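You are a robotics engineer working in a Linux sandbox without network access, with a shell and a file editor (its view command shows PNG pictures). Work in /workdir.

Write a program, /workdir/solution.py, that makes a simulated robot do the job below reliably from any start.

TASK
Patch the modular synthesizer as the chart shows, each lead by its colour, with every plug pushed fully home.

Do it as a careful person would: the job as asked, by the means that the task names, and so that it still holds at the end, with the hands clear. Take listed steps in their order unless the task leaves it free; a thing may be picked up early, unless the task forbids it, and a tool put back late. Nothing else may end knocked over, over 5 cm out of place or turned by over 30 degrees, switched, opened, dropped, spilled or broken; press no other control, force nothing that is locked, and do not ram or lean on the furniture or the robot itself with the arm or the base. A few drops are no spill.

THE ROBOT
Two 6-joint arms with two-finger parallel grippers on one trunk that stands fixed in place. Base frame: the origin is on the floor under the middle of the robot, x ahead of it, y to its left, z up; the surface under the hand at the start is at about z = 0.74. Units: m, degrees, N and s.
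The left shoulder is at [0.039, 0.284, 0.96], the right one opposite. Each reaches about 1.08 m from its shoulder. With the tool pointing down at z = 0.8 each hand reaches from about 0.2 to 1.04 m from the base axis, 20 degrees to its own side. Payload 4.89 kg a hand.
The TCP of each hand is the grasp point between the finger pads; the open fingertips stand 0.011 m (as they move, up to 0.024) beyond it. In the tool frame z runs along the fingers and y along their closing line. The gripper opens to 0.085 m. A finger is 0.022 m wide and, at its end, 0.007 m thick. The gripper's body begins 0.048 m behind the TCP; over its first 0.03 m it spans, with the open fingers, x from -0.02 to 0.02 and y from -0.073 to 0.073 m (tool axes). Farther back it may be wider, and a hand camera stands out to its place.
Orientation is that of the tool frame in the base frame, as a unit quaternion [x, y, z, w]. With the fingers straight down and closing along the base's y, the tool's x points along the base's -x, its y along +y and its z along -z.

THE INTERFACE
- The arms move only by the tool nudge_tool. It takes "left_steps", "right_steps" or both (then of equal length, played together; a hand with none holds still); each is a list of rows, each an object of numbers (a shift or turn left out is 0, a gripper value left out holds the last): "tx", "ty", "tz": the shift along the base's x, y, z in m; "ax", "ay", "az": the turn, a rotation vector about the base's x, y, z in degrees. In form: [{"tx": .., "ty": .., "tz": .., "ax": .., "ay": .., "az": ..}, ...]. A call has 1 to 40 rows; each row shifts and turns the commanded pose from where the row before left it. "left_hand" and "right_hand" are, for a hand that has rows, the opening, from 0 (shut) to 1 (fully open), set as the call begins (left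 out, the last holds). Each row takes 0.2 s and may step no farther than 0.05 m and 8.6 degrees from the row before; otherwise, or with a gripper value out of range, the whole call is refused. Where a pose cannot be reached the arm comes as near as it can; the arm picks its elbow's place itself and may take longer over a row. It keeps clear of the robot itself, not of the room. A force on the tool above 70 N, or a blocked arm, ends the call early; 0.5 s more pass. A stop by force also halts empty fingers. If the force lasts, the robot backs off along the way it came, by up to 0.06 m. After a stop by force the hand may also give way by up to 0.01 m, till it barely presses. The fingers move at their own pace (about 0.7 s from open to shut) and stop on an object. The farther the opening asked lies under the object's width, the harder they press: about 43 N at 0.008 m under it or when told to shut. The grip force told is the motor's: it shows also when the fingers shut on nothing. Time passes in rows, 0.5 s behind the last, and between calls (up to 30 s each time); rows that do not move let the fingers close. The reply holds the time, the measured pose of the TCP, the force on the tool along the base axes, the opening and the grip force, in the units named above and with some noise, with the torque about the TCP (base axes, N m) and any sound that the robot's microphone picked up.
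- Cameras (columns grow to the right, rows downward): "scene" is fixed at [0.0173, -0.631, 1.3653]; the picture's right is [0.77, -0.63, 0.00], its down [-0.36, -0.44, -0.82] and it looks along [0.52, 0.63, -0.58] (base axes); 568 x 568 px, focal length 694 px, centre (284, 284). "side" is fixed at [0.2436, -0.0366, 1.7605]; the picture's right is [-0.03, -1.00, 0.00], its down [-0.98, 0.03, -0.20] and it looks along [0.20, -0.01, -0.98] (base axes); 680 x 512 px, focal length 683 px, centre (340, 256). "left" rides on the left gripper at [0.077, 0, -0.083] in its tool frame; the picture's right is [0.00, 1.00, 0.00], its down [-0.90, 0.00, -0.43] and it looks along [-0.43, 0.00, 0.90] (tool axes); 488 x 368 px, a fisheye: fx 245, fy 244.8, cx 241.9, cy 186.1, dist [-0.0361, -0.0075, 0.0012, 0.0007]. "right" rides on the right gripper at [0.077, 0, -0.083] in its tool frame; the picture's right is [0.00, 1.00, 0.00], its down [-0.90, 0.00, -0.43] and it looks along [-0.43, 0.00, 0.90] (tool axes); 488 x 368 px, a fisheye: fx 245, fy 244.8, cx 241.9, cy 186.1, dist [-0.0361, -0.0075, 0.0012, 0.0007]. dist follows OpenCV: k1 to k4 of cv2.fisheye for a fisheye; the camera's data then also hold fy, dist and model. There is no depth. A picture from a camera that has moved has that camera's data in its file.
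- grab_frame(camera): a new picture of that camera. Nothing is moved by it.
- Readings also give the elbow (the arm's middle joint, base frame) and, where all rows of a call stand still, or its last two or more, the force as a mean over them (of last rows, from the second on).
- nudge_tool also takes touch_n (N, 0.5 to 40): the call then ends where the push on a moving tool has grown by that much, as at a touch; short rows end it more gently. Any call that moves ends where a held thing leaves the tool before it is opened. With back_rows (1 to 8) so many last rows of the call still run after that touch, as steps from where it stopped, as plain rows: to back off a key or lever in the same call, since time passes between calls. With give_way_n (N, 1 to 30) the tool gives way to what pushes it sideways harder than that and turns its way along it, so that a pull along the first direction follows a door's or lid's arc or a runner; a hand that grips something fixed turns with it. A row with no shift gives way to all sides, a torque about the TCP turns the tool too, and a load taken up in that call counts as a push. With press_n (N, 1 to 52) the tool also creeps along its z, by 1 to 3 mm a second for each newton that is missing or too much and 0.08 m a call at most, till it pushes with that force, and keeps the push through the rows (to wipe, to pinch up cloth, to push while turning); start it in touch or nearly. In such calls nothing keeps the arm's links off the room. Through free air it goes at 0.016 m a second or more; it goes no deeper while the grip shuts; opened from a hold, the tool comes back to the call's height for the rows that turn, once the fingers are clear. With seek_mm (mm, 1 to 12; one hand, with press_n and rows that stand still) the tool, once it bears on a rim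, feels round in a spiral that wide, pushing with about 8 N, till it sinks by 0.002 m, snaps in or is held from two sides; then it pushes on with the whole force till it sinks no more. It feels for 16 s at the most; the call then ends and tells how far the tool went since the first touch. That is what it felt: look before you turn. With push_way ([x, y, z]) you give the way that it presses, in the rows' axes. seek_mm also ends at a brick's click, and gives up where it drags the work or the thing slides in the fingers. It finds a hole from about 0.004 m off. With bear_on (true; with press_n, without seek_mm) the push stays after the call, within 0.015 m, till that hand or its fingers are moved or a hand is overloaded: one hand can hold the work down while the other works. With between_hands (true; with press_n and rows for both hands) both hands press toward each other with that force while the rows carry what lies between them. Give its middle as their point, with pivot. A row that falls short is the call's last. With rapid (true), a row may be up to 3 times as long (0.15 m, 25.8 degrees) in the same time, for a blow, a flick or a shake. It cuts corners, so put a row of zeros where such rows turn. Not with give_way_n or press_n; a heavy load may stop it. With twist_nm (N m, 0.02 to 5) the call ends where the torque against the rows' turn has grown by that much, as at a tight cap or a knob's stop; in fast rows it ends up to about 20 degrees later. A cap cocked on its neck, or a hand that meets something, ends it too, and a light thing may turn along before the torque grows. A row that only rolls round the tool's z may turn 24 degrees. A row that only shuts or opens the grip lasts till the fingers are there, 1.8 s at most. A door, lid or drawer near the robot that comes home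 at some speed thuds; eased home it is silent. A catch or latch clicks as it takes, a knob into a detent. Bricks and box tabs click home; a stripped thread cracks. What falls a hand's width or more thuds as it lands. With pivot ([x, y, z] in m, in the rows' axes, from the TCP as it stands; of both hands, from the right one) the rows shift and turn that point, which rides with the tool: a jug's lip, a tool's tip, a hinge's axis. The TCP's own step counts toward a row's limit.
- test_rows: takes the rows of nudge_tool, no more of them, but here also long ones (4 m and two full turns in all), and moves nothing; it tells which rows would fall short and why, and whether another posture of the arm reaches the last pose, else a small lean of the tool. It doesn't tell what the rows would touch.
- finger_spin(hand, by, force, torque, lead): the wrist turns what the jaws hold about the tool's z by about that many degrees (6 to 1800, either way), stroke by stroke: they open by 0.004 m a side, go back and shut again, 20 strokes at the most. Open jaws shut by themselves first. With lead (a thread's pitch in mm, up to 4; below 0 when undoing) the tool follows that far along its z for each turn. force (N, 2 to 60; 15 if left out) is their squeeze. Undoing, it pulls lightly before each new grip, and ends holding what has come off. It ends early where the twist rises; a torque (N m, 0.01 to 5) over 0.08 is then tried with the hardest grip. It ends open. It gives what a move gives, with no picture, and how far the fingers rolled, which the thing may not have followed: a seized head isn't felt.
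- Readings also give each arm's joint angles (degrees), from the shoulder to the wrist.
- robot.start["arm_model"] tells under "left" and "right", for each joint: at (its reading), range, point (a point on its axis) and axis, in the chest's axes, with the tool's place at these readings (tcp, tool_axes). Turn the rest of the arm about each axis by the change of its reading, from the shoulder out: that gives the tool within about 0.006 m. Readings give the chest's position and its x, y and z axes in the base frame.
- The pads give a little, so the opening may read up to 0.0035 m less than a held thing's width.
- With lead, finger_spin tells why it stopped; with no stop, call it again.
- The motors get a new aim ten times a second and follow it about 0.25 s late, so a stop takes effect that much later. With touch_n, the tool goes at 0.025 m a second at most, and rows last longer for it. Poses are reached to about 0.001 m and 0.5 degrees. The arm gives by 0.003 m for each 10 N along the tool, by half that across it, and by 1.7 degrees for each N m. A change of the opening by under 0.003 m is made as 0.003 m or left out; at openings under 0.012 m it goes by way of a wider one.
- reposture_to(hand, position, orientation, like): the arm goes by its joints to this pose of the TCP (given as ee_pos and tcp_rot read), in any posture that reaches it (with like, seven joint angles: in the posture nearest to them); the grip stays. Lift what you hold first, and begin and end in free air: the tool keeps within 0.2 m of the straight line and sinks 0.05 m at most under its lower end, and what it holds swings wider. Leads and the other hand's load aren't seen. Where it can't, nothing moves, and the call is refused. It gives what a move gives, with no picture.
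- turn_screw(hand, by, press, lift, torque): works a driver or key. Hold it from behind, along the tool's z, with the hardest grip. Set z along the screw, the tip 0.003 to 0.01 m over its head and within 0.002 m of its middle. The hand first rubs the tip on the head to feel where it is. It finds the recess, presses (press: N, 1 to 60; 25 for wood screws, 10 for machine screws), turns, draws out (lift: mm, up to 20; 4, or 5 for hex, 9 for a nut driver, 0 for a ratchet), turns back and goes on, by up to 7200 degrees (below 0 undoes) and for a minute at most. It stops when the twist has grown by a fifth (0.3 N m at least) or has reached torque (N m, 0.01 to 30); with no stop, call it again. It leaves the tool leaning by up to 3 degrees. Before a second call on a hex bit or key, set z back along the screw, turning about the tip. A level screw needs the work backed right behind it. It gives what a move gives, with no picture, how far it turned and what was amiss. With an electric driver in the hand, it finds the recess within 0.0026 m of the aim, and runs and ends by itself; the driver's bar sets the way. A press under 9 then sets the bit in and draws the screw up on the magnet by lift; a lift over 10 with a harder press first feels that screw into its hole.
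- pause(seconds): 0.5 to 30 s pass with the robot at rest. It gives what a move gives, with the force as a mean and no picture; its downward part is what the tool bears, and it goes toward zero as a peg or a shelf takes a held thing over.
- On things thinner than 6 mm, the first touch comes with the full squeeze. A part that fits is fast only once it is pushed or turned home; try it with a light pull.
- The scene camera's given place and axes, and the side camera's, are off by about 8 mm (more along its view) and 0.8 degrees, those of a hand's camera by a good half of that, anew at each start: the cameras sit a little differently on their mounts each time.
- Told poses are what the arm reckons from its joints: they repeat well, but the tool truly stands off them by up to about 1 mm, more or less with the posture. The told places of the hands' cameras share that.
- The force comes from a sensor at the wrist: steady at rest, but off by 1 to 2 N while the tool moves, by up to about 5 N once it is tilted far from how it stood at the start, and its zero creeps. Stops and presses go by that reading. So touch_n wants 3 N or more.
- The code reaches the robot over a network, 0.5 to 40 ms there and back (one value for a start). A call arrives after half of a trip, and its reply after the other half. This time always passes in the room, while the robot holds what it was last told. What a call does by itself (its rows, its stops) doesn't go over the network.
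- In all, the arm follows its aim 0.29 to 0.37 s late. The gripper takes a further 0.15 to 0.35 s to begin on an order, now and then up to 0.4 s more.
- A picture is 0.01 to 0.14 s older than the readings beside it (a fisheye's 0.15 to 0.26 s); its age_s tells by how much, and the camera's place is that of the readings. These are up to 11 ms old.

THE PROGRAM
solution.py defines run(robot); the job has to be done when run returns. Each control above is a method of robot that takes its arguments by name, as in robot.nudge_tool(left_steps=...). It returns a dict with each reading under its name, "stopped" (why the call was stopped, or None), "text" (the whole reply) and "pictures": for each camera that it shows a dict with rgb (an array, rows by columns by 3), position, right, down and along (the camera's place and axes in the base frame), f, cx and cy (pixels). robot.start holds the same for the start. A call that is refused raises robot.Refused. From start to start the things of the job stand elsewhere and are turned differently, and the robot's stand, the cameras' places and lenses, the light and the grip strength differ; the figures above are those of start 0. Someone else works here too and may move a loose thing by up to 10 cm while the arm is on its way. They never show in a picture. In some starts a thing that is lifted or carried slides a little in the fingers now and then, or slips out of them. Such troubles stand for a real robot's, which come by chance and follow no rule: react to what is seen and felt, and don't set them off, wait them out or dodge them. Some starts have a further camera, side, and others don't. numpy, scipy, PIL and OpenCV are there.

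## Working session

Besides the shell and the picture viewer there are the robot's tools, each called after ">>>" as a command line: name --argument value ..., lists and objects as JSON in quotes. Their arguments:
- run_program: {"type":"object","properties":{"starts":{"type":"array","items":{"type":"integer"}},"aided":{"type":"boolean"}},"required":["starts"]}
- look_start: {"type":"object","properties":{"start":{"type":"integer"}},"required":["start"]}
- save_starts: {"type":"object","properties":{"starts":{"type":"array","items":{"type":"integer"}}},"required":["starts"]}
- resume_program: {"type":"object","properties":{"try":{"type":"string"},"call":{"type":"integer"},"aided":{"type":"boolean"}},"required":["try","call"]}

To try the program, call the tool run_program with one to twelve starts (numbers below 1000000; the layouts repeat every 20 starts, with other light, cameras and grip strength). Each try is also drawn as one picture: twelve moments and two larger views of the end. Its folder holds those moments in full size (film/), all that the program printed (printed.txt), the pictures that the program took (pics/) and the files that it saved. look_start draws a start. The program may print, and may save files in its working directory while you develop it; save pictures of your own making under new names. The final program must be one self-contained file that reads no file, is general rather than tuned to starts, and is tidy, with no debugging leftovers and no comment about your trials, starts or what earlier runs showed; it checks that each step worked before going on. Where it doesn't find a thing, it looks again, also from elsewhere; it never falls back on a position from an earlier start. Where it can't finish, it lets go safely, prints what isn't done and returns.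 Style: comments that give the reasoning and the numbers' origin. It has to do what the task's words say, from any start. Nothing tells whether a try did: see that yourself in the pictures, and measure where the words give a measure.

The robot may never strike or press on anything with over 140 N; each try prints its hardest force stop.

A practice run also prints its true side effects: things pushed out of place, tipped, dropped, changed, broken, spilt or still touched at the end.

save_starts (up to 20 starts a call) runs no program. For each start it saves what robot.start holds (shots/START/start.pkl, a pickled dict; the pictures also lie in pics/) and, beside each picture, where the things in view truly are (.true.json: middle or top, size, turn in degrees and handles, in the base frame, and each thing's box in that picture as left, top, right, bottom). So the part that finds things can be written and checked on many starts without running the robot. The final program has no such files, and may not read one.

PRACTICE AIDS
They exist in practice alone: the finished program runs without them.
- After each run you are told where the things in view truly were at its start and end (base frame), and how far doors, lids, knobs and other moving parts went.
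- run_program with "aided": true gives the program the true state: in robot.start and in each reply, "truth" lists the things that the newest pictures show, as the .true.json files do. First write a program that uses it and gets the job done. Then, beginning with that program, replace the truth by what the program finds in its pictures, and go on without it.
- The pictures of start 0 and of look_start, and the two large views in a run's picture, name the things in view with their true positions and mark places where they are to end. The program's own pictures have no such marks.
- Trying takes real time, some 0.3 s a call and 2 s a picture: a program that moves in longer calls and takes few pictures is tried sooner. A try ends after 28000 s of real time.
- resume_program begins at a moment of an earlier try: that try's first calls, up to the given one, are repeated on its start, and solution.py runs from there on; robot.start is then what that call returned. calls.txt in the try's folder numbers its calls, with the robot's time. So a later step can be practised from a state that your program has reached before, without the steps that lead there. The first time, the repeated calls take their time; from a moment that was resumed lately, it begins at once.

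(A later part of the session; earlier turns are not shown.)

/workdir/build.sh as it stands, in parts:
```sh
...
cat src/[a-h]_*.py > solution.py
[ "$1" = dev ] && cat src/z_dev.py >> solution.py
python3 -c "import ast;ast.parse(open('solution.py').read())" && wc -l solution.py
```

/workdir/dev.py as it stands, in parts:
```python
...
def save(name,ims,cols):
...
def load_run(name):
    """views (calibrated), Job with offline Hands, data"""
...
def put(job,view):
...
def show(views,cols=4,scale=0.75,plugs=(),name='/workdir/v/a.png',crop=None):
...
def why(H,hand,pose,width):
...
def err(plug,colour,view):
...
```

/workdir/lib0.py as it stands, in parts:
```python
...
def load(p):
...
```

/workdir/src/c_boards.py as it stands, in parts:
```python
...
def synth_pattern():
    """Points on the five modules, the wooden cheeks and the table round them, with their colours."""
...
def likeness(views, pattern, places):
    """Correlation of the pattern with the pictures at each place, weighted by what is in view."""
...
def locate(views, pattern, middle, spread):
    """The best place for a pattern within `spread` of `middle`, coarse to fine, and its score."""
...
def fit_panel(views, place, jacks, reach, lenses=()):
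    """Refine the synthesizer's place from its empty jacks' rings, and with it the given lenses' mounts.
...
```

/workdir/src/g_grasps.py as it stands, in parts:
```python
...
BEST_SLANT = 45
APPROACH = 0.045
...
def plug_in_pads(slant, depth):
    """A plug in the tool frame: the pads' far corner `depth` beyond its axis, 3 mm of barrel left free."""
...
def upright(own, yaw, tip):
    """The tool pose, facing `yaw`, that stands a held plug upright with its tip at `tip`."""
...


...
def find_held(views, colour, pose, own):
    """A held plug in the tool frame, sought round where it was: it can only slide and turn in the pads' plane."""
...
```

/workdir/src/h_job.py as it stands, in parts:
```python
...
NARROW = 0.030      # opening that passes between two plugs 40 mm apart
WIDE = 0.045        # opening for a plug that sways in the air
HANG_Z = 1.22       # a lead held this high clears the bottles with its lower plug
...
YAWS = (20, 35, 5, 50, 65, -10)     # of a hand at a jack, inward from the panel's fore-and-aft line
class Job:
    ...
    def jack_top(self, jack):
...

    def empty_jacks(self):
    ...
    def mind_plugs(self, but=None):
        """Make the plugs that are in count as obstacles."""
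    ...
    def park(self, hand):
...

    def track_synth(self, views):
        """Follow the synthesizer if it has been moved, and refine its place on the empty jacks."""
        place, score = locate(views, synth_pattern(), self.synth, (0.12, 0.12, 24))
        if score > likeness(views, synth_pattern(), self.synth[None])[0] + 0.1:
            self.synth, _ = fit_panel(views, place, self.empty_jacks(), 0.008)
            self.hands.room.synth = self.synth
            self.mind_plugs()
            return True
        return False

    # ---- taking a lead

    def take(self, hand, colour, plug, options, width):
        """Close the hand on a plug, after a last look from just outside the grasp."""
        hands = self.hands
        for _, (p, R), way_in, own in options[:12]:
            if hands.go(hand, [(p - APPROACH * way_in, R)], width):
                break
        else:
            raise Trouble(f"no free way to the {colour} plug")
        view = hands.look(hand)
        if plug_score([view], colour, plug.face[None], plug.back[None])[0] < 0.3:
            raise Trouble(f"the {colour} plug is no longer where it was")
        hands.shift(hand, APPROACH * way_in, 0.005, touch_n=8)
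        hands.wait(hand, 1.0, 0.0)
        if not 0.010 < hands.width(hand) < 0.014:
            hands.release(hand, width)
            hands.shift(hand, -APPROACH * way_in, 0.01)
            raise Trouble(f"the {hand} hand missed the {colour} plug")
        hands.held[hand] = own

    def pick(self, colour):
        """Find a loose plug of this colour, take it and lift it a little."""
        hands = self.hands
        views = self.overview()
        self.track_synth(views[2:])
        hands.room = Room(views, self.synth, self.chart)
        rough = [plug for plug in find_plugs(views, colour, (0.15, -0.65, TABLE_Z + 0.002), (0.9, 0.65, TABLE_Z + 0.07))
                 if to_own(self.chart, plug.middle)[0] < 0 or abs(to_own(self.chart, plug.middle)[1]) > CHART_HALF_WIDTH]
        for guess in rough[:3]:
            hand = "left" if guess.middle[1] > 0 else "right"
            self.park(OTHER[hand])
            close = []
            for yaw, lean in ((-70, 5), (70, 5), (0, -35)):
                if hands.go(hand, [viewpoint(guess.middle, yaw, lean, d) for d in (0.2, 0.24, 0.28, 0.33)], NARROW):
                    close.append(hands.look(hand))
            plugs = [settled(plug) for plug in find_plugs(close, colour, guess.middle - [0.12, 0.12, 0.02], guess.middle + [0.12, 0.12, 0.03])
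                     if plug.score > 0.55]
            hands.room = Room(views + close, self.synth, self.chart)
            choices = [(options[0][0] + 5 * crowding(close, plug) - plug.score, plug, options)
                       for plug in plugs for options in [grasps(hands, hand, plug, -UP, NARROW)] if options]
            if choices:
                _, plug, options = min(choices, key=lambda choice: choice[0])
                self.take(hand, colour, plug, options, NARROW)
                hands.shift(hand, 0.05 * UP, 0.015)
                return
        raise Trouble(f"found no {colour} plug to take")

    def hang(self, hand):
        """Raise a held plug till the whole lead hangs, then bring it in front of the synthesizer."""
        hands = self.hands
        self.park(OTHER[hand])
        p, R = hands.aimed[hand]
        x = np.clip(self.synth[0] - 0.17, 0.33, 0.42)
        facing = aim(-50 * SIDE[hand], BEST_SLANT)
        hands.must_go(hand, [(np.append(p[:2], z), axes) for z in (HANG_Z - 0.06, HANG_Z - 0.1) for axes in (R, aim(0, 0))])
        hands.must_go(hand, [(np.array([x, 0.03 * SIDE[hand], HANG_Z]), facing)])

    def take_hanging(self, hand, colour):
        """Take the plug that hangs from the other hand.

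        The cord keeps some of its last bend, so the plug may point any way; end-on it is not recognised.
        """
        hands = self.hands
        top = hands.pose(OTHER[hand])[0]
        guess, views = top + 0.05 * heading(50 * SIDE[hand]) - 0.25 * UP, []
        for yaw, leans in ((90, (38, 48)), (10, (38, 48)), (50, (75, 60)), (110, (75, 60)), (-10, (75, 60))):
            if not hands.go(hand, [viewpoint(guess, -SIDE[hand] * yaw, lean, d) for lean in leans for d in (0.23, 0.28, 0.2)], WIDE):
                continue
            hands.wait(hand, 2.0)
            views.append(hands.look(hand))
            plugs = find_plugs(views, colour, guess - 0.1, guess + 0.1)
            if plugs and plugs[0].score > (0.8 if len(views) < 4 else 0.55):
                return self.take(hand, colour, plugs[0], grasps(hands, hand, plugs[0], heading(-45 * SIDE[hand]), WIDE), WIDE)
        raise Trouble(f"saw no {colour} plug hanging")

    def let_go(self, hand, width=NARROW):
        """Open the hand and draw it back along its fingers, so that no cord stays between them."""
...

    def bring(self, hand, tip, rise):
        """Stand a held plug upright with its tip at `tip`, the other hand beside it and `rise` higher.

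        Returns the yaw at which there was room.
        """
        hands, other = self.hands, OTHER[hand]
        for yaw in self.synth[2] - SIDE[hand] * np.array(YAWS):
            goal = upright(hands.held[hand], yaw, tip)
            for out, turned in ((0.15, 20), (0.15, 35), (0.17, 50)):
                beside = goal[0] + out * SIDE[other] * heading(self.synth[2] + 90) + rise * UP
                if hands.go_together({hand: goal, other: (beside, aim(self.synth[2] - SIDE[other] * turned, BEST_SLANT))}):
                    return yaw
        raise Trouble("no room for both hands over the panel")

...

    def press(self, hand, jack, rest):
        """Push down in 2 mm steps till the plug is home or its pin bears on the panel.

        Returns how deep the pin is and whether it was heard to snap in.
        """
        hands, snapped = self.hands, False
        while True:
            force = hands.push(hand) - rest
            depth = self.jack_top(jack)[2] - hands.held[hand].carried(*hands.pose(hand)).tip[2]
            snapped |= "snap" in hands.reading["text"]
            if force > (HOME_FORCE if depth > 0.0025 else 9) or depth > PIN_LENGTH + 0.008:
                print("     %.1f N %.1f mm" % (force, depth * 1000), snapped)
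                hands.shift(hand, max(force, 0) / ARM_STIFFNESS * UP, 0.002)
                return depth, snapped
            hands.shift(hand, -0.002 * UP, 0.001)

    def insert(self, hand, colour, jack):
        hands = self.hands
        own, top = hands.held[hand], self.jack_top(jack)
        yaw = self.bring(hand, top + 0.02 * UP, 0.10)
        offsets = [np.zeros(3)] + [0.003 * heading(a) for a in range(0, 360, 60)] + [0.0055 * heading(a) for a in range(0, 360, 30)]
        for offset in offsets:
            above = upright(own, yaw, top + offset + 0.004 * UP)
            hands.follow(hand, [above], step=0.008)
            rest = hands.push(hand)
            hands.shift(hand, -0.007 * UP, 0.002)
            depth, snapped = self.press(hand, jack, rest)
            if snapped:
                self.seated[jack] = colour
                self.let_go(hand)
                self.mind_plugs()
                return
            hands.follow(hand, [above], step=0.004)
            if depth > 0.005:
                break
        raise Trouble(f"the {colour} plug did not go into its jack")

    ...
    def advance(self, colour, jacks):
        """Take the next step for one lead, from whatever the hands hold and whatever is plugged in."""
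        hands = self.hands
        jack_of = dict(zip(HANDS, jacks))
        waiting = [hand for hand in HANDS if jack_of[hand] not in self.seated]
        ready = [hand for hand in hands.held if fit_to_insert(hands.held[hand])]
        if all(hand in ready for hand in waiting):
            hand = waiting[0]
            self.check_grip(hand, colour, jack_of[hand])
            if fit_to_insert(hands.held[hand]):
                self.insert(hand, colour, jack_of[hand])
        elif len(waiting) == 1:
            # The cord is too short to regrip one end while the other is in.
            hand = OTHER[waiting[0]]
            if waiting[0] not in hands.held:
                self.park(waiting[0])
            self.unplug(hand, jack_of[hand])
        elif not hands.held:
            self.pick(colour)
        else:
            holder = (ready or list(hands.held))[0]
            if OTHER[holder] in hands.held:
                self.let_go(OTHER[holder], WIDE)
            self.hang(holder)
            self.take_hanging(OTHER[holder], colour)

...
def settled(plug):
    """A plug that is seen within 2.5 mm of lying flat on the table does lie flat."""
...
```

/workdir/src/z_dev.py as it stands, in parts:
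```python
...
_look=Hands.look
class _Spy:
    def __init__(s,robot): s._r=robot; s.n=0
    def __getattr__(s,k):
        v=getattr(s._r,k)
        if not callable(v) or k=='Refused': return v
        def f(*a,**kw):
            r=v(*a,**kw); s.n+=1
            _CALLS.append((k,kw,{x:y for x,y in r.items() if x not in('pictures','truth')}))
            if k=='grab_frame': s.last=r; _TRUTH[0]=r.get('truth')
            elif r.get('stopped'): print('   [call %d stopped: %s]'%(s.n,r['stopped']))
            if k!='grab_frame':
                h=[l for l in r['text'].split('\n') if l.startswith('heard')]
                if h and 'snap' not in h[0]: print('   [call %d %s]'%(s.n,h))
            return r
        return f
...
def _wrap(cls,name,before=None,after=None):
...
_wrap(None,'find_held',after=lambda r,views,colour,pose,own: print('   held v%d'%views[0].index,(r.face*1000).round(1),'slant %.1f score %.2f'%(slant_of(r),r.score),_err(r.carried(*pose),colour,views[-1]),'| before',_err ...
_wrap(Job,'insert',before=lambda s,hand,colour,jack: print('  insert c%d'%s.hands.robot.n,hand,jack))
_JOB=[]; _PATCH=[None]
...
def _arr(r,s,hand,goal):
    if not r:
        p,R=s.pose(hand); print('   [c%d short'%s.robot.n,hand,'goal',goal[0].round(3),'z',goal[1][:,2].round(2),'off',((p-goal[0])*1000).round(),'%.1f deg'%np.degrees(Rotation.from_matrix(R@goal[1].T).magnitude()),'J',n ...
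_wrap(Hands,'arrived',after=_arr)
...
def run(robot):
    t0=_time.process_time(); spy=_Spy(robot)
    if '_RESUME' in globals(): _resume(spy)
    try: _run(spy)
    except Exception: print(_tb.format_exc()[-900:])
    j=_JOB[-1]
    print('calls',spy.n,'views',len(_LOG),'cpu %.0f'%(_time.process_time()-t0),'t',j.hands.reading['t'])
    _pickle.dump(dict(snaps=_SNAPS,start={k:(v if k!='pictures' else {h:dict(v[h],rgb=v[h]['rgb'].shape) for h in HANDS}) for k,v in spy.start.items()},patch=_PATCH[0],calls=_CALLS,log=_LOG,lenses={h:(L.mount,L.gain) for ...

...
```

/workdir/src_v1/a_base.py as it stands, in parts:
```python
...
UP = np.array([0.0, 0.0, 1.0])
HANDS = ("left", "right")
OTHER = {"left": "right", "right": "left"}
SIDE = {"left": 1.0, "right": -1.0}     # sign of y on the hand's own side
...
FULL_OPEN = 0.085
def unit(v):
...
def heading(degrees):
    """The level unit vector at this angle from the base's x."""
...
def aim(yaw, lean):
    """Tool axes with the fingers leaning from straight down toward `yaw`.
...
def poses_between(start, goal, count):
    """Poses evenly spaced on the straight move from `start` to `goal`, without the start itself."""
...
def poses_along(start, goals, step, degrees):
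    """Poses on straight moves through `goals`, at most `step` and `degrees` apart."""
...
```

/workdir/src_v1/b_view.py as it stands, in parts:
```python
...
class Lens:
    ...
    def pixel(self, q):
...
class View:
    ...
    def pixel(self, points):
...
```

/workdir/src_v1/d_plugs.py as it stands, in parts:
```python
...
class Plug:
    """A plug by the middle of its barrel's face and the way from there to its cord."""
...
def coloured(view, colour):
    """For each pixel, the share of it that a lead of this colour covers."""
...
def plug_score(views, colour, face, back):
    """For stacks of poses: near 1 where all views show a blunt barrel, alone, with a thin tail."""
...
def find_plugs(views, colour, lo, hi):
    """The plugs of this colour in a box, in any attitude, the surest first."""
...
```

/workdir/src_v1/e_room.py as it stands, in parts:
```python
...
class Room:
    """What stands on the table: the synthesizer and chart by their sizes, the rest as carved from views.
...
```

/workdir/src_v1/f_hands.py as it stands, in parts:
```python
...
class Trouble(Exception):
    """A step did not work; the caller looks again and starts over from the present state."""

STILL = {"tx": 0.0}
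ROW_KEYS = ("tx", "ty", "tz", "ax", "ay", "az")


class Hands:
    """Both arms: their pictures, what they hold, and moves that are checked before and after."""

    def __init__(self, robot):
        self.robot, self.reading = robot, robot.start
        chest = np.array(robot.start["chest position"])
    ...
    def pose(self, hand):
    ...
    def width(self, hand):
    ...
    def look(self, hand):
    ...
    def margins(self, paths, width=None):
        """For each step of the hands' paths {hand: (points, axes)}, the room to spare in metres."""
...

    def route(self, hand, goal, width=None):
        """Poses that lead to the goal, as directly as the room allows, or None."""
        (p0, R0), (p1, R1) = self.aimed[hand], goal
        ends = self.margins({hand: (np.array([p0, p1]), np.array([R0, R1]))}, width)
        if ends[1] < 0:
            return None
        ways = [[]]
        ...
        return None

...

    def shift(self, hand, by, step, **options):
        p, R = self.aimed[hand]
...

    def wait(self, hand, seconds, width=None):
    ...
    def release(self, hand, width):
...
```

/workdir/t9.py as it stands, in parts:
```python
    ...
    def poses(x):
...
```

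```bash
cd /workdir && cat > t8.py <<'EOF'
exec(open('dev.py').read())
vs,job=load_run('016_start0'); H=job.hands
V=vs[54:63]; put(job,vs[62]); H.room=Room(V,job.synth,job.chart)
h=np.clip(H.room.heights,0,0.25)[:100,::-1][::-1]
im=cv2.resize(cv2.applyColorMap((h/0.25*255).astype(np.uint8),cv2.COLORMAP_JET)[:,:,::-1],None,fx=3,fy=3,interpolation=0)
show([vs[54],vs[55],vs[60],vs[61]],2,0.75,name='v/b.png'); save('v/a.png',[cv2.imread('v/b.png')[:,:,::-1],im],2)
plugs=find_plugs(V[6:],'green',(0.3,-0.45,0.74),(0.55,-0.2,0.77))
for q in plugs[:2]:
    q=settled(q); print(q.face,q.back)
    for sl in (45,53,62):
        own,inw=plug_in_pads(sl,0.005)
        ax=np.stack([q.back,-UP,np.cross(q.back,-UP)],-1)@np.array([own.back,inw,np.cross(own.back,inw)])
        why(H,'right',(q.middle-ax@own.middle,ax),NARROW)
EOF
python3 t8.py
```

```text
[ 0.4088 -0.3349  0.746 ] [ 0.8481 -0.5299 -0.    ]
joints [-17.  29. 116. 102.  80.  11.] gripper -0.0215 #0 [ 0.4635 -0.395   0.8152  0.024 ] links -0.0447 #13 tips 0.0016 all [-0.0487]
joints [-16.  25. 121. 110.  81.  13.] gripper -0.0193 #0 [ 0.456  -0.3903  0.8227  0.024 ] links -0.0412 #13 tips 0.0017 all [-0.0452]
joints [-15.  20. 127. 121.  82.  15.] gripper -0.0180 #22 [ 0.4244 -0.4022  0.8122  0.013 ] links -0.0293 #13 tips 0.0018 all [-0.0333]
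[ 0.4298 -0.3007  0.746 ] [ 0.8472 -0.5313  0.    ]
joints [-13.  31. 113. 101.  77.  14.] gripper -0.0086 #24 [ 0.4662 -0.3949  0.8179  0.013 ] links -0.0526 #13 tips 0.0016 all [-0.0566]
joints [-12.  27. 118. 110.  78.  16.] gripper -0.0080 #24 [ 0.4583 -0.39    0.8256  0.013 ] links -0.0363 #14 tips 0.0017 all [-0.0403]
joints [-11.  23. 124. 120.  80.  19.] gripper -0.0016 #24 [ 0.4481 -0.3836  0.8324  0.013 ] links -0.0296 #14 tips 0.0018 all [-0.0336]
```

View /workdir/v/a.png

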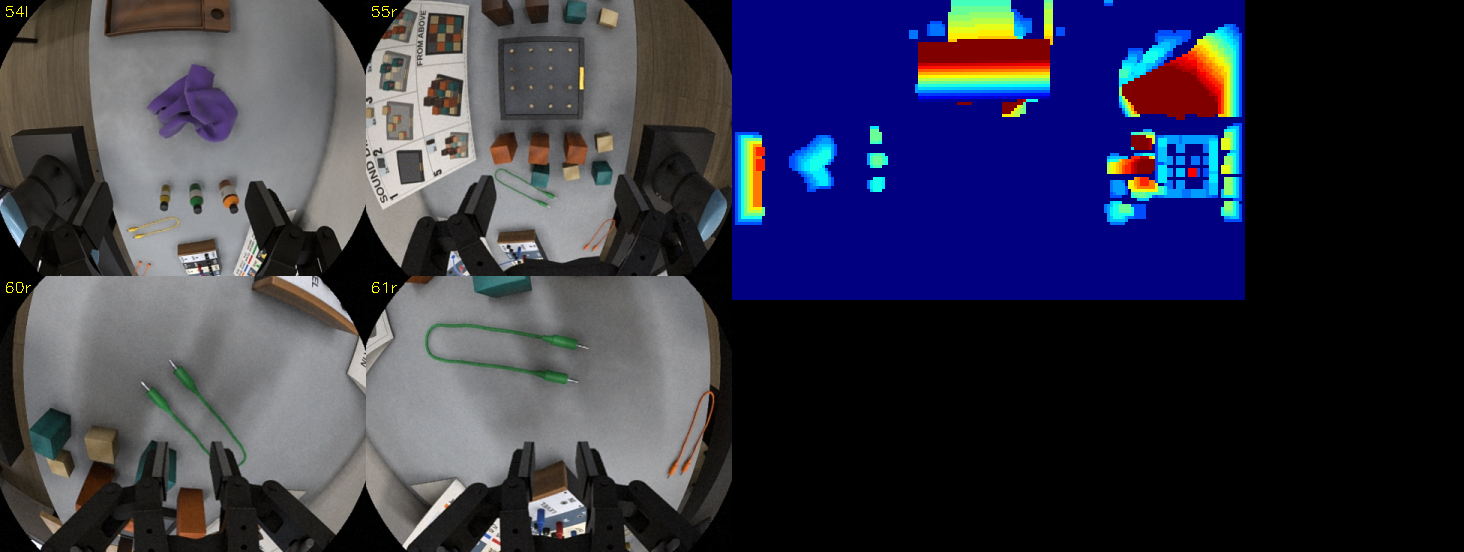

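```bash
cd /workdir && cat > t8.py <<'EOF'
exec(open('dev.py').read())
vs,job=load_run('016_start0'); H=job.hands
g=np.array([0.37,0.01,0.96])
P=find_plugs(vs[68:72],'green',g-0.1,g+0.1); q=P[0]; print([p.score for p in P],err(q,'green',vs[71]),err(q,'green',vs[72]))
print([float(plug_score([v],'green',q.face[None],q.back[None])[0].round(2)) for v in vs[68:73]])
show(vs[68:73],5,3,[q],crop=(q.middle,80),name='v/b.png')
ims=[cv2.resize(cv2.getRectSubPix(coloured(v,'green'),(80,80),tuple(map(float,np.round(v.pixel(q.middle))))),None,fx=3,fy=3)*255 for v in vs[68:73]]
save('v/c.png',ims,5); save('v/a.png',[cv2.imread(f'v/{n}.png')[:,:,::-1] for n in 'bc'],1)
EOF
python3 t8.py
```

```text
[0.7334550330286608] err [-0.8 -0.8  2.4] tilt 8/4 err [-1.8  3.2  4.4] tilt 8/4
[0.62, 0.65, 0.84, 0.74, 0.15]
```

View /workdir/v/a.png

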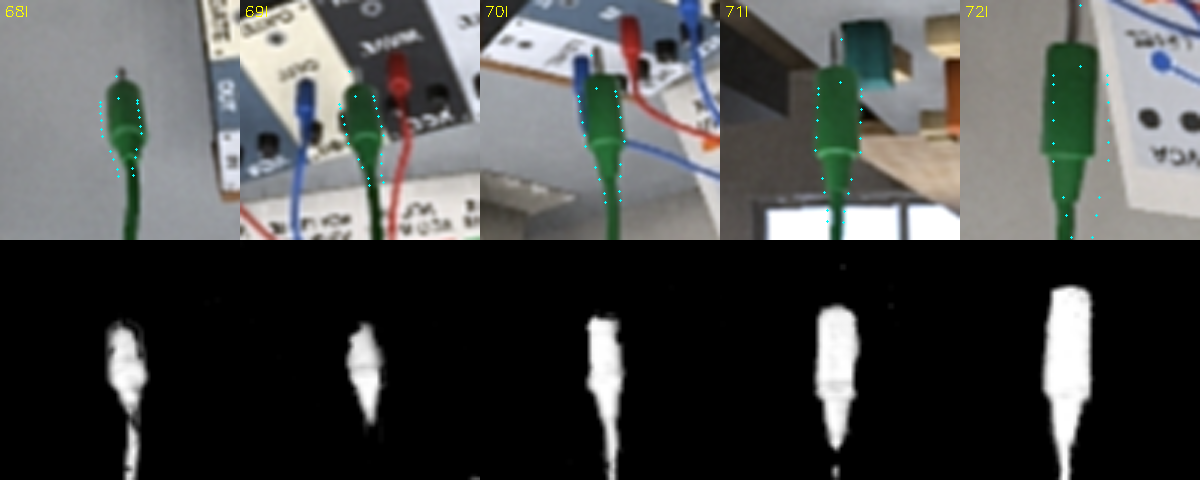

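```bash
cd /workdir && python3 - <<'EOF'
p='src/f_hands.py'; s=open(p).read()
a=s.index("    def route("); b=s.index("    def shift(")
s=s[:a]+'''    def in_reach(self, ways):
        """Ask the robot, which also knows the shape of its trunk, about the ways {hand: poses}."""
        rows = {hand + "_steps": as_rows(self.aimed[hand], *map(np.array, zip(*way))) for hand, way in ways.items()}
        return "fall short" not in self.robot.test_rows(**rows)["text"]

    def route(self, hand, goal, width=None, beyond=()):
        """Poses that lead to the goal, as directly as the room allows, or None.

        The poses `beyond` the goal must be in reach from there as well.
        """
        (p0, R0), (p1, R1) = self.aimed[hand], goal
        ends = self.margins({hand: (np.array([p0, p1]), np.array([R0, R1]))}, width)
        if ends[1] < 0:
            return None
        ways, asked = [[]], []
        for z in (max(p0[2], p1[2]), max(p0[2], p1[2]) + 0.07, 1.08, 1.16):
            up, over = np.append(p0[:2], z), np.append(p1[:2], z)
            own_side = np.array([0.40, 0.34 * SIDE[hand], z])
            ways += [[(up, R0), (over, R1)], [(up, R0), ((up + over) / 2, aim(0, 0)), (over, R1)],
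                     [(up, R0), (own_side, aim(0, 0)), (over, R1)]]
        # Keep 2 cm clear on the way, except close to an end that is itself tighter.
        for wish in (0.02, 0.005):
            for k, way in enumerate(ways):
                points, axes = poses_along((p0, R0), way + [goal], 0.02, 4)
                need = np.minimum.reduce([end - 0.002 + 0.1 * np.linalg.norm(points - p, axis=1) for end, p in zip(ends, (p0, p1))])
                if k not in asked and len(asked) < 4 and (self.margins({hand: (points, axes)}, width) >= np.minimum(need, wish)).all():
                    if self.in_reach({hand: way + [goal, *beyond]}):
                        return way + [goal]
                    asked.append(k)
        return None

    # ---- moving

    def play(self, paths, widths=None, still=2, **options):
        """Send the paths as rows, with still rows behind them so that pictures and forces are settled."""
        rows = {}
        for hand, (points, axes) in paths.items():
            rows[hand] = as_rows(self.aimed[hand], points, axes) + [STILL] * still
            self.aimed[hand] = points[-1], axes[-1]
        options.update({hand + "_hand": width / FULL_OPEN for hand, width in (widths or {}).items()})
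        for first in range(0, max(map(len, rows.values())), 40):
            self.reading = self.robot.nudge_tool(**{h + "_steps": r[first:first + 40] for h, r in rows.items()}, **options)
            if self.reading["stopped"] or "out of reach" in self.reading["text"]:
                self.aimed.update({hand: self.pose(hand) for hand in paths})
                break
        lost = [hand for hand in self.held if self.width(hand) < 0.008]     # a barrel reads 0.012, its cord 0.004
        for hand in lost:
            del self.held[hand]
        if lost:
            raise Trouble(f"the plug slipped out of the {lost[0]} hand")

    def arrived(self, hand, goal):
        p, R = self.pose(hand)
        return np.linalg.norm(p - goal[0]) < 0.005 and Rotation.from_matrix(R @ goal[1].T).magnitude() < 0.05

    def travel(self, paths, widths=None):
        """Play paths through free air, and make sure that the hands came to their ends."""
        self.play(paths, widths)
        for hand, (points, axes) in paths.items():
            if self.reading["stopped"] or not self.arrived(hand, (points[-1], axes[-1])):
                raise Trouble(f"the {hand} hand fell short ({self.reading['stopped'] or 'out of reach'})")

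    def follow(self, hand, way, width=None, step=0.04):
        self.travel({hand: poses_along(self.aimed[hand], way, step, 8)}, width and {hand: width})

    def go(self, hand, goals, width=None, beyond=()):
        """Move to the first of the goals that can be reached; False if there is none."""
        for goal in goals:
            way = self.route(hand, goal, width, beyond)
            if way:
                self.follow(hand, way, width)
                return True
        return False

    def must_go(self, hand, goals, width=None):
        if not self.go(hand, goals, width):
            raise Trouble(f"no free way for the {hand} hand")

    def go_together(self, goals):
        """Move both hands straight and in step, so that a lead between them stays slack; False if there is no room."""
        count = max(len(poses_along(self.aimed[hand], [goals[hand]], 0.03, 6)[0]) for hand in HANDS)
        paths = {hand: poses_between(self.aimed[hand], goals[hand], count) for hand in HANDS}
        spare = self.margins(paths)
        if spare[-1] < 0 or spare.min() < min(spare[0], 0) or not self.in_reach({hand: [goals[hand]] for hand in HANDS}):
            return False
        self.travel(paths)
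        return True

'''+s[b:]
s=s.replace('''STILL = {"tx": 0.0}
ROW_KEYS = ("tx", "ty", "tz", "ax", "ay", "az")
''','''STILL = {"tx": 0.0}


def as_rows(start, points, axes):
    """The rows of nudge_tool that lead from `start` through these poses."""
    turns = Rotation.from_matrix(axes @ np.swapaxes(np.concatenate([start[1][None], axes[:-1]]), 1, 2))
    steps = np.hstack([np.diff(np.vstack([start[0], points]), axis=0), turns.as_rotvec(degrees=True)])
    return [dict(zip(("tx", "ty", "tz", "ax", "ay", "az"), map(float, step))) for step in steps]
''')
open(p,'w').write(s)

p='src/h_job.py'; s=open(p).read()
a=s.index("    def track_synth("); b=s.index("    def pick(")
s=s[:a]+'''    def track_synth(self, views):
        """Refine the synthesizer's place on its empty jacks; True if it turns out to have been moved."""
        place, agree = fit_panel(views, self.synth, self.empty_jacks(), 0.004)
        found, score = locate(views, synth_pattern(), self.synth, (0.12, 0.12, 24))
        moved = score > likeness(views, synth_pattern(), self.synth[None])[0] + 0.15
        if moved:
            found, there = fit_panel(views, found, self.empty_jacks(), 0.008)
            moved = there >= agree
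        self.synth = self.hands.room.synth = found if moved else place
        self.mind_plugs()
        return moved

    # ---- taking a lead

    def take(self, hand, colour, plug, options, width):
        """Close the hand on a plug, after a last look from just outside the grasp."""
        hands = self.hands
        for _, (p, R), way_in, own in options[:12]:
            if hands.go(hand, [(p - APPROACH * way_in, R)], width, beyond=[(p, R)]):
                break
        else:
            raise Trouble(f"no free way to the {colour} plug")
        # A hanging plug creeps by some millimetres as its cord relaxes.
        steps = np.stack(np.meshgrid(np.arange(-8, 9), np.arange(-8, 9)), -1).reshape(-1, 2)
        drifts = 0.001 * steps @ np.linalg.svd(way_in[None])[2][1:]
        scores = plug_score([hands.look(hand)], colour, plug.face + drifts, np.tile(plug.back, (len(drifts), 1)))
        best = (scores - 0.04 * np.linalg.norm(steps, axis=1)).argmax()
        if scores[best] < 0.35:
            raise Trouble(f"the {colour} plug is no longer where it was")
        if steps[best].any():
            hands.shift(hand, drifts[best], 0.01)
        hands.shift(hand, APPROACH * way_in, 0.005, touch_n=8)
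        hands.wait(hand, 1.0, 0.0)
        if not 0.010 < hands.width(hand) < 0.014:
            hands.release(hand, width)
            hands.shift(hand, -APPROACH * way_in, 0.01)
            raise Trouble(f"the {hand} hand missed the {colour} plug")
        hands.held[hand] = own

'''+s[b:]
a=s.index("    def hang("); b=s.index("    def take_hanging(")
s=s[:a]+'''    def hang_pose(self, hand, out=0.03, below=0.0, yaw=50):
        """A pose high in front of the synthesizer, `out` to the hand's own side and facing `yaw` inward."""
        x = np.clip(self.synth[0] - 0.17, 0.35, 0.42)
        return np.array([x, out * SIDE[hand], HANG_Z - below]), aim(-yaw * SIDE[hand], BEST_SLANT)

    def hang(self, hand):
        """Raise a held plug till the whole lead hangs, then bring it in front of the synthesizer."""
        hands = self.hands
        self.park(OTHER[hand])
        p, R = hands.aimed[hand]
        if p[2] < HANG_Z - 0.1:
            hands.must_go(hand, [(np.append(p[:2], z), axes) for z in (HANG_Z - 0.06, HANG_Z - 0.1) for axes in (R, aim(0, 0))])
        hands.must_go(hand, [self.hang_pose(hand)])

    def hand_over(self, holder):
        """With a plug in each hand, lower the other hand's to where it will hang and let it go there."""
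        hands, other = self.hands, OTHER[holder]
        hands.go_together({hand: self.hang_pose(hand, 0.09, 0.12, 35) for hand in HANDS})
        hands.go_together({holder: self.hang_pose(holder), other: self.hang_pose(other, 0.08, 0.16, 35)})
        self.let_go(other, WIDE)

'''+s[b:]
s=s.replace("                self.let_go(OTHER[holder], WIDE)\n            self.hang(holder)","                self.hand_over(holder)\n            self.hang(holder)")
a=s.index("    def bring("); b=s.index("    def press(")
s=s[:a]+'''    def bring(self, hand, tips, rise):
        """Stand a held plug upright with its tip at one of `tips`, the other hand beside it and `rise` higher.

        Returns the yaw at which there was room.
        """
        hands, other = self.hands, OTHER[hand]
        for tip in tips:
            for yaw in self.synth[2] - SIDE[hand] * np.array(YAWS):
                goal = upright(hands.held[hand], yaw, tip)
                for out, turned in ((0.15, 20), (0.15, 35), (0.17, 50)):
                    beside = goal[0] + out * SIDE[other] * heading(self.synth[2] + 90) + rise * UP
                    if hands.go_together({hand: goal, other: (beside, aim(self.synth[2] - SIDE[other] * turned, BEST_SLANT))}):
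                        return yaw
        raise Trouble("no room for both hands over the panel")

    def check_grip(self, hand, colour, jack):
        """Look with both cameras at how a plug sits in the hand, and at the panel ahead of it."""
        hands = self.hands
        self.bring(hand, [self.jack_top(jack) + 0.14 * UP - short * heading(self.synth[2]) for short in (0.06, 0.02)], -0.01)
        views = [hands.look(h) for h in (hand, OTHER[hand])]
        self.track_synth(views)
        before, seen = hands.held[hand], find_held(views, colour, hands.pose(hand), hands.held[hand])
        # Pictures and grasp each give the tip to about 1 mm; where they differ by more, the plug has slid.
        agreed = np.linalg.norm(seen.tip - before.tip) < 0.004
        hands.held[hand] = Plug((before.face + seen.face) / 2, unit(before.back + seen.back)) if agreed else seen

'''+s[b:]
s=s.replace("yaw = self.bring(hand, top + 0.02 * UP, 0.10)","self.bring(hand, [top + 0.09 * UP], 0.03)\n        yaw = self.bring(hand, [top + 0.02 * UP], 0.10)")
open(p,'w').write(s)
p='src/z_dev.py'; s=open(p).read()
s=s.replace("            r=v(*a,**kw); s.n+=1\n","            r=v(*a,**kw)\n            if k=='test_rows':\n                s.tests+=1; s.n+=TESTS_COUNT\n                if TESTS_COUNT: _CALLS.append((k,kw,r))\n                return r\n            s.n+=1\n").replace("s._r=robot; s.n=0","s._r=robot; s.n=0; s.tests=0").replace("class _Spy:","TESTS_COUNT=1\nclass _Spy:").replace("print('calls',spy.n,","print('calls',spy.n,'tests',spy.tests,")
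s=s.replace("""print('   [c%d short'%s.robot.n,hand,""","""print('   [c%d short'%s.robot.n,[l[:200] for l in s.reading['text'].split('\\n') if 'reach' in l],hand,""")
s=s.replace("_wrap(Job,'insert',","_wrap(Job,'track_synth',after=lambda r,s,views: r and print('   MOVED v%d'%views[0].index,s.synth.round(4)))\n_wrap(Job,'insert',")
open(p,'w').write(s)
EOF
./build.sh dev
```

```text
1456 solution.py
```

>>> run_program --starts '[0]' --aided true

```text
start 0: the program ran to its end; ended at 499 s after 362 calls; force stops 0; side effects: ms green lead a is still touched; picture: runs/020_start0/film.png
truly, at the start (base frame, m): yellow lead middle [0.35, 0.212, 0.743]; yellow plug middle [0.251, 0.189, 0.746], turned -66.0 degrees; yellow plug middle [0.268, 0.153, 0.746], turned -66.0 degrees; green lead middle [0.513, -0.376, 0.743]; green plug middle [0.438, -0.306, 0.746], turned -122.0 degrees; green plug middle [0.417, -0.34, 0.746], turned -122.0 degrees; red lead middle [0.537, 0.312, 0.743]; red plug middle [0.435, 0.32, 0.746], turned -83.0 degrees; red plug middle [0.44, 0.28, 0.746], turned -83.0 degrees; blue lead middle [0.409, -0.173, 0.743]; blue plug middle [0.312, -0.142, 0.746], turned -96.0 degrees; blue plug middle [0.308, -0.182, 0.746], turned -96.0 degrees; orange lead middle [0.223, -0.15, 0.743]; orange plug middle [0.277, -0.064, 0.746], turned 159.0 degrees; orange plug middle [0.24, -0.05, 0.746], turned 159.0 degrees; polish bottle middle [0.545, 0.375, 0.795], turned -75.0 degrees
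truly, at the end (base frame, m): yellow lead middle [0.35, 0.212, 0.743]; yellow plug middle [0.251, 0.189, 0.746], turned -66.0 degrees; yellow plug middle [0.268, 0.153, 0.746], turned -66.0 degrees; green lead middle [0.391, 0.011, 1.118]; green plug middle [0.361, -0.017, 1.198], turned -45.0 degrees; green plug middle [0.398, 0.001, 0.945], turned 85.0 degrees; red lead middle [0.545, -0.014, 0.868]; red plug middle [0.511, -0.08, 0.802], turned 76.0 degrees; red plug middle [0.486, 0.029, 0.803], turned -96.0 degrees; blue lead middle [0.562, -0.072, 0.862]; blue plug middle [0.499, -0.026, 0.803], turned -157.0 degrees; blue plug middle [0.523, -0.135, 0.803], turned -58.0 degrees; orange lead middle [0.223, -0.15, 0.743]; orange plug middle [0.277, -0.064, 0.746], turned 159.0 degrees; orange plug middle [0.24, -0.05, 0.746], turned 159.0 degrees; oil bottle middle [0.38, 0.37, 0.783], turned -75.0 degrees
.97 err [-1.8 -1.3  0.3] tilt 2/1 | before err [-0.3  0.   0.7] tilt 1/1
  insert c254 right (4, 'rear')
     24.2 N 12.7 mm True
 take c301 v61 green right [ 0.43  -0.301  0.746] 0.99 err [ 0.9 -0.4  0. ] tilt 90/90 cost -0.55 slant 45 skew 20
 take c325 v65 green left [ 0.41  -0.009  0.941] 0.81 err [ 1.1 -1.8  2.3] tilt 9/3 cost -1.26 slant 45 skew 0
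   held v66 [12.9 -0.5 22.2] slant 78.0 score 0.63 err [ 2.5 -0.9  1.9] tilt 33/6 | before err [ 3.9 -0.5 -0.3] tilt 0/6
   [c346 short [] left goal [0.382 0.074 1.095] z [ 0.   -0.62 -0.79] off [ 3. -2. -4.] 0.6 deg J [ 11. -17.   0. 121. 113.  53. -77.] ]
green lead: the left hand fell short (out of reach)
   [c348 short [] left goal [0.4  0.42 1.1 ] z [ 0. -0. -1.] off [ 3. -3. -3.] 0.7 deg J [-22. -24.   0. 116.  91.  90. -23.] ]
green lead: the left hand fell short (out of reach)
   [c350 short [] left goal [0.4  0.42 1.1 ] z [ 0. -0. -1.] off [ 3. -3. -3.] 0.7 deg J [-22. -24.   0. 116.  91.  90. -23.] ]
green lead: the left hand fell short (out of reach)
   [c352 short [] left goal [0.4  0.42 1.1 ] z [ 0. -0. -1.] off [ 3. -3. -3.] 0.7 deg J [-22. -24.   0. 116.  91.  90. -23.] ]
green lead: the left hand fell short (out of reach)
   [c354 short [] left goal [0.4  0.42 1.1 ] z [ 0. -0. -1.] off [ 3. -3. -3.] 0.7 deg J [-22. -24.   0. 116.  91.  90. -23.] ]
green lead: the left hand fell short (out of reach)
   [c356 short [] left goal [0.4  0.42 1.1 ] z [ 0. -0. -1.] off [ 3. -3. -3.] 0.7 deg J [-22. -24.   0. 116.  91.  90. -23.] ]
green lead: the left hand fell short (out of reach)
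   [c358 short [] left goal [0.4  0.42 1.1 ] z [ 0. -0. -1.] off [ 3. -3. -3.] 0.7 deg J [-22. -24.   0. 116.  91.  90. -23.] ]
green lead: the left hand fell short (out of reach)
   [c360 short [] left goal [0.4  0.42 1.1 ] z [ 0. -0. -1.] off [ 3. -3. -3.] 0.7 deg J [-22. -24.   0. 116.  91.  90. -23.] ]
green lead: the left hand fell short (out of reach)
   [c362 short [] left goal [0.4  0.42 1.1 ] z [ 0. -0. -1.] off [ 3. -3. -3.] 0.7 deg J [-22. -24.   0. 116.  91.  90. -23.] ]
green lead: the left hand fell short (out of reach)
Traceback (most recent call last):
  File "solution.py", line 1439, in run
    try: _run(spy)
         ~~~~^^^^^
  File "solution.py", line 1364, in run
    job.patch(colour, jacks)
    ~~~~~~~~~^^^^^^^^^^^^^^^
  File "solution.py", line 1340, in patch
    raise Trouble(f"gave up on the {colour} lead")
<run_path>.Trouble: gave up on the green lead

calls 362 tests 98 views 68 cpu 43 t 498.6
```

```bash
cd /workdir && head -22 runs/020_start0/printed.txt | cut -c1-170; cat > tr.py <<'EOF'
"""tr.py RUN HAND A B: trace calls"""
import sys,pickle,numpy as np
np.set_printoptions(precision=4,suppress=True,linewidth=200)
d=pickle.load(open(f'/workdir/runs/{sys.argv[1]}/views.pkl','rb')); h=sys.argv[2]
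cmd=np.array(d['start'][h+'_ee_pos'])
for n,c in enumerate(d['calls']):
    if not c or c[0]!='nudge_tool': continue
    k,kw,r=c; rows=kw.get(h+'_steps',[])
    dv=np.array([[x.get(a,0) for a in('tx','ty','tz')] for x in rows]).sum(0) if rows else np.zeros(3); cmd=cmd+dv
    if int(sys.argv[3])<=n<=int(sys.argv[4]):
        print(n,len(rows),{a:round(b,2) for a,b in kw.items() if 'steps' not in a},'d',(dv*1000).round(1),'pos',np.array(r[h+'_ee_pos']),'off',((r[h+'_ee_pos']-cmd)*1000).round(1),'F',r[h+'_contact_force'],'w',r[h+'_width'],r['stopped'] or '',[l for l in r['text'].split('\n') if l.startswith('heard')] or '')
EOF
python3 tr.py 020_start0 left 316 347
```

```text
 take c87 v27 red left [0.43  0.278 0.746] 0.99 err [ 0.1 -0.5  0. ] tilt 90/90 cost -0.26 slant 45 skew 20
 take c107 v30 red right [0.407 0.    0.936] 0.98 err [ 2.3  0.2 -1.2] tilt 6/4 cost -1.26 slant 45 skew 0
   held v31 [ 8.8 -0.  34.5] slant 44.3 score 0.66 err [-1.7  0.3  0.3] tilt 1/3 | before err [-0.   0.1  2.2] tilt 0/3
  insert c117 left (1, 'rear')
     11.9 N -1.4 mm False
     13.9 N -1.5 mm False
     22.7 N 12.6 mm True
   held v33 [10.9 -0.1 26.1] slant 47.1 score 0.92 err [-0.2 -0.9 -0.2] tilt 2/2 | before err [ 2.   0.6 -2.7] tilt 0/2
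  insert c147 right (3, 'rear')
     22.5 N 13.5 mm True
 take c194 v44 blue right [ 0.298 -0.181  0.746] 0.99 err [ 0.4 -0.   0. ] tilt 90/90 cost -0.90 slant 45 skew 0
 take c214 v47 blue left [0.391 0.018 0.948] 0.87 err [-0.2  0.1  2.1] tilt 3/4 cost -1.26 slant 45 skew 0
   held v48 [12.6  0.1 29.5] slant 41.2 score 0.93 err [-0.8 -0.   0.5] tilt 4/1 | before err [ 1.7 -0.4  1.6] tilt 0/1
  insert c223 left (2, 'rear')
     10.3 N -0.9 mm False
     10.1 N -1.0 mm False
     26.4 N 13.0 mm True
   held v50 [ 8.3 -0.2 32.9] slant 46.8 score 0.97 err [-1.8 -1.3  0.3] tilt 2/1 | before err [-0.3  0.   0.7] tilt 1/1
  insert c254 right (4, 'rear')
     24.2 N 12.7 mm True
 take c301 v61 green right [ 0.43  -0.301  0.746] 0.99 err [ 0.9 -0.4  0. ] tilt 90/90 cost -0.55 slant 45 skew 20
 take c325 v65 green left [ 0.41  -0.009  0.941] 0.81 err [ 1.1 -1.8  2.3] tilt 9/3 cost -1.26 slant 45 skew 0
316 11 {} d [0. 0. 0.] pos [0.3845 0.0718 1.0927] off [ 2.5 -2.3 -2.8] F [-0.7, 0.8, -1.3] w 0.0449  
319 12 {'left_hand': 0.53} d [-65.9 -55.3   0. ] pos [0.3186 0.016  1.0937] off [ 2.5 -2.7 -1.8] F [1.9, -1.2, 0.0] w 0.0449  
320 11 {} d [0. 0. 0.] pos [0.3186 0.016  1.0937] off [ 2.5 -2.7 -1.8] F [2.1, -1.1, 0.0] w 0.0449  
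323 8 {'left_hand': 0.53} d [ -4.5  72.3 -34.3] pos [0.3137 0.0891 1.0587] off [ 2.1 -1.9 -2.5] F [1.7, -1.3, -1.1] w 0.0449  
324 11 {} d [0. 0. 0.] pos [0.3138 0.0891 1.0587] off [ 2.2 -1.9 -2.5] F [1.5, -1.1, -1.0] w 0.0449  
327 8 {'left_hand': 0.53} d [ 55.1 -55.4 -99.8] pos [0.369  0.0335 0.9595] off [ 2.3 -2.1 -1.9] F [1.4, -0.9, -0.5] w 0.0449  
329 12 {'touch_n': 8} d [ 31.8 -31.2   6. ] pos [0.4007 0.0024 0.9652] off [ 2.1 -2.  -2.2] F [1.4, -0.7, -1.2] w 0.0449  
330 6 {'left_hand': 0.0} d [0. 0. 0.] pos [0.4007 0.0024 0.9652] off [ 2.1 -2.  -2.2] F [1.3, -0.7, -0.6] w 0.012  
332 12 {} d [ 3.2 67.4  7.3] pos [0.4043 0.0701 0.9719] off [ 2.5 -1.7 -2.8] F [2.5, -2.1, 0.5] w 0.012  
336 8 {} d [-51.8  18.2 125.3] pos [0.3523 0.0884 1.0979] off [ 2.3 -1.6 -2.1] F [1.7, -1.2, -0.7] w 0.012  
338 7 {} d [  0. -10. -40.] pos [0.3526 0.0777 1.0575] off [ 2.6 -2.3 -2.5] F [2.2, -1.2, -0.5] w 0.012  
339 6 {'left_hand': 0.53} d [0. 0. 0.] pos [0.3526 0.0777 1.0575] off [ 2.6 -2.3 -2.5] F [2.5, -1.2, -0.8] w 0.0451  
340 7 {} d [-40.5  28.4  49.5] pos [0.312  0.1057 1.107 ] off [ 2.5 -2.7 -2.5] F [1.7, -1.6, -1.1] w 0.0451  
342 11 {} d [ 90.5 311.6  -9.5] pos [0.4028 0.4175 1.0974] off [ 2.8 -2.5 -2.6] F [0.1, 0.1, 0.5] w 0.0451  
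344 0 {} d [0. 0. 0.] pos [0.4028 0.4174 1.0973] off [ 2.8 -2.6 -2.7] F [0.3, 0.2, 0.5] w 0.0451  
346 15 {'left_hand': 0.53} d [ -18.4 -346.4   -4.7] pos [0.3851 0.0718 1.0915] off [ 3.5 -1.8 -3.8] F [-0.6, 1.1, -0.8] w 0.0451  
```

```bash
cd /workdir && python3 tr.py 020_start0 left 0 320 | awk '{ match($0,/off \[[^]]*\]/); print $1, $2, substr($0,RSTART,RLENGTH), ($0 ~ /touch/ ? "T":"") }' | awk 'NR%3==0' | tr '\n' ';' | sed 's/  */ /g' | cut -c1-3000; echo; python3 - <<'EOF'
import pickle
d=pickle.load(open('/workdir/runs/020_start0/views.pkl','rb'))
print([(n,c[2]['stopped']) for n,c in enumerate(d['calls']) if c and c[2].get('stopped')])
print([(n,[l for l in c[2]['text'].split('\n') if 'reach' in l]) for n,c in enumerate(d['calls']) if c and c[0]=='nudge_tool' and 'reach' in c[2]['text']])
EOF
```

```text
8 14 off [ 0. -0.6 -0.2] ;16 0 off [ 0.3 -0.2 -0.4] ;25 10 off [ 0. -0.1 0. ] ;34 9 off [-0.7 -0.4 0.1] ;42 0 off [-1.3 -0.2 -1.4] ;51 0 off [-1.3 -0.4 -1.3] ;60 14 off [-0.8 0.1 -1.7] ;68 0 off [-0.7 -0.4 -1.5] ;78 0 off [-0.5 -0.4 -1.5] ;86 15 off [-0.4 -0.6 -1.5] ;92 6 off [-0.3 -0.4 -0.5] ;97 11 off [-0.4 -0.9 -1. ] ;102 0 off [-0.3 -0.5 -1.4] ;109 0 off [-0.2 -0.4 -1.4] ;113 0 off [-0.3 -0.5 -1.4] ;121 5 off [-0.3 -1.5 -1.2] ;124 5 off [-0.4 -1.4 -0.2] ;127 6 off [-0.5 -1.9 4.3] ;130 3 off [-0.1 -1.5 -1.5] ;133 5 off [-0.5 -1.6 1.4] ;136 5 off [-0.7 -1.7 5. ] ;139 5 off [-1.2 -1.8 6.1] ;142 6 off [-0.9 -1.8 -0.2] ;149 5 off [-0.3 -0.9 -2.3] ;153 0 off [-0.5 -1. -2.2] ;156 0 off [-0.6 -1. -2.1] ;159 0 off [-0.6 -1. -2.1] ;162 0 off [-0.8 -0.8 -2. ] ;165 0 off [-0.4 -0.9 -2.2] ;173 14 off [-0.3 -2.1 -1.7] ;181 0 off [-0.6 -1.9 -1.3] ;190 0 off [ 0.1 -1.6 -1.6] ;198 0 off [ 0.1 -1.6 -1.6] T;202 3 off [ 0.2 -1.7 -1.6] ;208 15 off [ 0.5 -2.9 -1.7] ;213 11 off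 [ 0.5 -2.3 -1.6] ;219 6 off [ 1. -1.9 -0.9] ;227 5 off [ 1.2 -2.4 -1.1] ;230 4 off [ 1.1 -2.6 -0.1] ;233 6 off [ 1. -2. 3.9] ;236 3 off [ 1.8 -2.8 -1.1] ;239 5 off [ 0.4 -2.6 0.6] ;242 5 off [ 0.2 -2.5 4.2] ;245 5 off [-0.2 -2.3 6. ] ;248 8 off [ 0.1 -2.3 -0. ] ;252 6 off [ 1.2 -2.4 -1.6] ;259 0 off [ 1.4 -2.7 -2.4] ;262 0 off [ 1.3 -2.6 -2.3] ;265 0 off [ 1.2 -2.6 -2.2] ;268 0 off [ 1.1 -2.6 -2.1] ;271 0 off [ 1.4 -2.7 -2.4] ;276 0 off [ 2. -2.6 -2.1] ;286 8 off [ 2.6 -2.6 -2.7] ;294 0 off [ 2.7 -3.1 -2.2] ;303 0 off [ 2.7 -3. -2.3] ;307 0 off [ 2.7 -2.9 -2.3] ;313 0 off [ 2.7 -2.9 -2.3] ;319 12 off [ 2.5 -2.7 -1.8] ;

[]
[]
```

```bash
cd /workdir && cat > t8.py <<'EOF'
exec(open('dev.py').read())
d=pickle.load(open('/workdir/runs/020_start0/views.pkl','rb'))
for h in HANDS:
  for dec,adec in ((9,9),(5,2),(4,1),(3,0)):
    cmd=np.array(d['start'][h+'_ee_pos']); R=Rotation.from_quat(d['start'][h+'_tcp_rot']); E=[];A=[]
    for n,c in enumerate(d['calls']):
        if not c or c[0]!='nudge_tool': continue
        k,kw,r=c
        for x in kw.get(h+'_steps',[]):
            cmd=cmd+np.round([x.get(a,0) for a in('tx','ty','tz')],dec); R=Rotation.from_rotvec(np.round([x.get(a,0) for a in('ax','ay','az')],adec),degrees=True)*R
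        E.append(r[h+'_ee_pos']-cmd); A.append(np.degrees((Rotation.from_quat(r[h+'_tcp_rot'])*R.inv()).magnitude()))
    print(h,dec,np.median(np.abs(E),0)*1000,np.array(E[-1])*1000,np.median(A).round(2),A[-1].round(2))
# jumps
h='left'; prev=None
cmd=np.array(d['start'][h+'_ee_pos'])
for n,c in enumerate(d['calls'][:60]):
    if not c or c[0]!='nudge_tool': continue
    k,kw,r=c
    for x in kw.get(h+'_steps',[]): cmd=cmd+[x.get(a,0) for a in('tx','ty','tz')]
    if h+'_steps' in kw: print(n,len(kw[h+'_steps']),((r[h+'_ee_pos']-cmd)*1000).round(1),end='; ')
EOF
python3 t8.py
```

```text
left 9 [0.6779 1.7665 1.8447] [ 3.  -2.7 -3.2] 0.33 0.73
left 5 [0.765 1.7   1.65 ] [ 3.16 -2.47 -2.85] 0.26 0.36
left 4 [0.2 0.2 0.4] [-0.1 -0.3 -0.5] 3.52 5.79
left 3 [4.4  5.4  8.15] [ -7.7   2.7 -24.8] 9.26 28.09
right 9 [0.4    0.3137 1.3212] [-0.5    -1.6001 -1.4   ] 0.29 0.51
right 5 [0.4  0.37 1.32] [-0.55 -1.92 -1.32] 0.22 0.39
right 4 [0.3 0.2 0.3] [ 0.  -0.3 -0.1] 1.77 1.64
right 3 [4.4  2.65 3.05] [ 8.5  1.5 12. ] 33.95 33.95
2 14 [0.4 0.5 0.1]; 8 14 [ 0.  -0.6 -0.2]; 14 8 [ 0.5 -0.2 -0.4]; 22 10 [-0.2 -0.  -0.6]; 25 10 [ 0.  -0.1  0. ]; 28 11 [ 0.4 -0.3  0.4]; 31 8 [-0.1 -0.3 -0.4]; 34 9 [-0.7 -0.4  0.1]; 37 8 [-0.9 -1.4 -0.8]; 40 16 [-1.3 -0.3 -1.4]; 
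```

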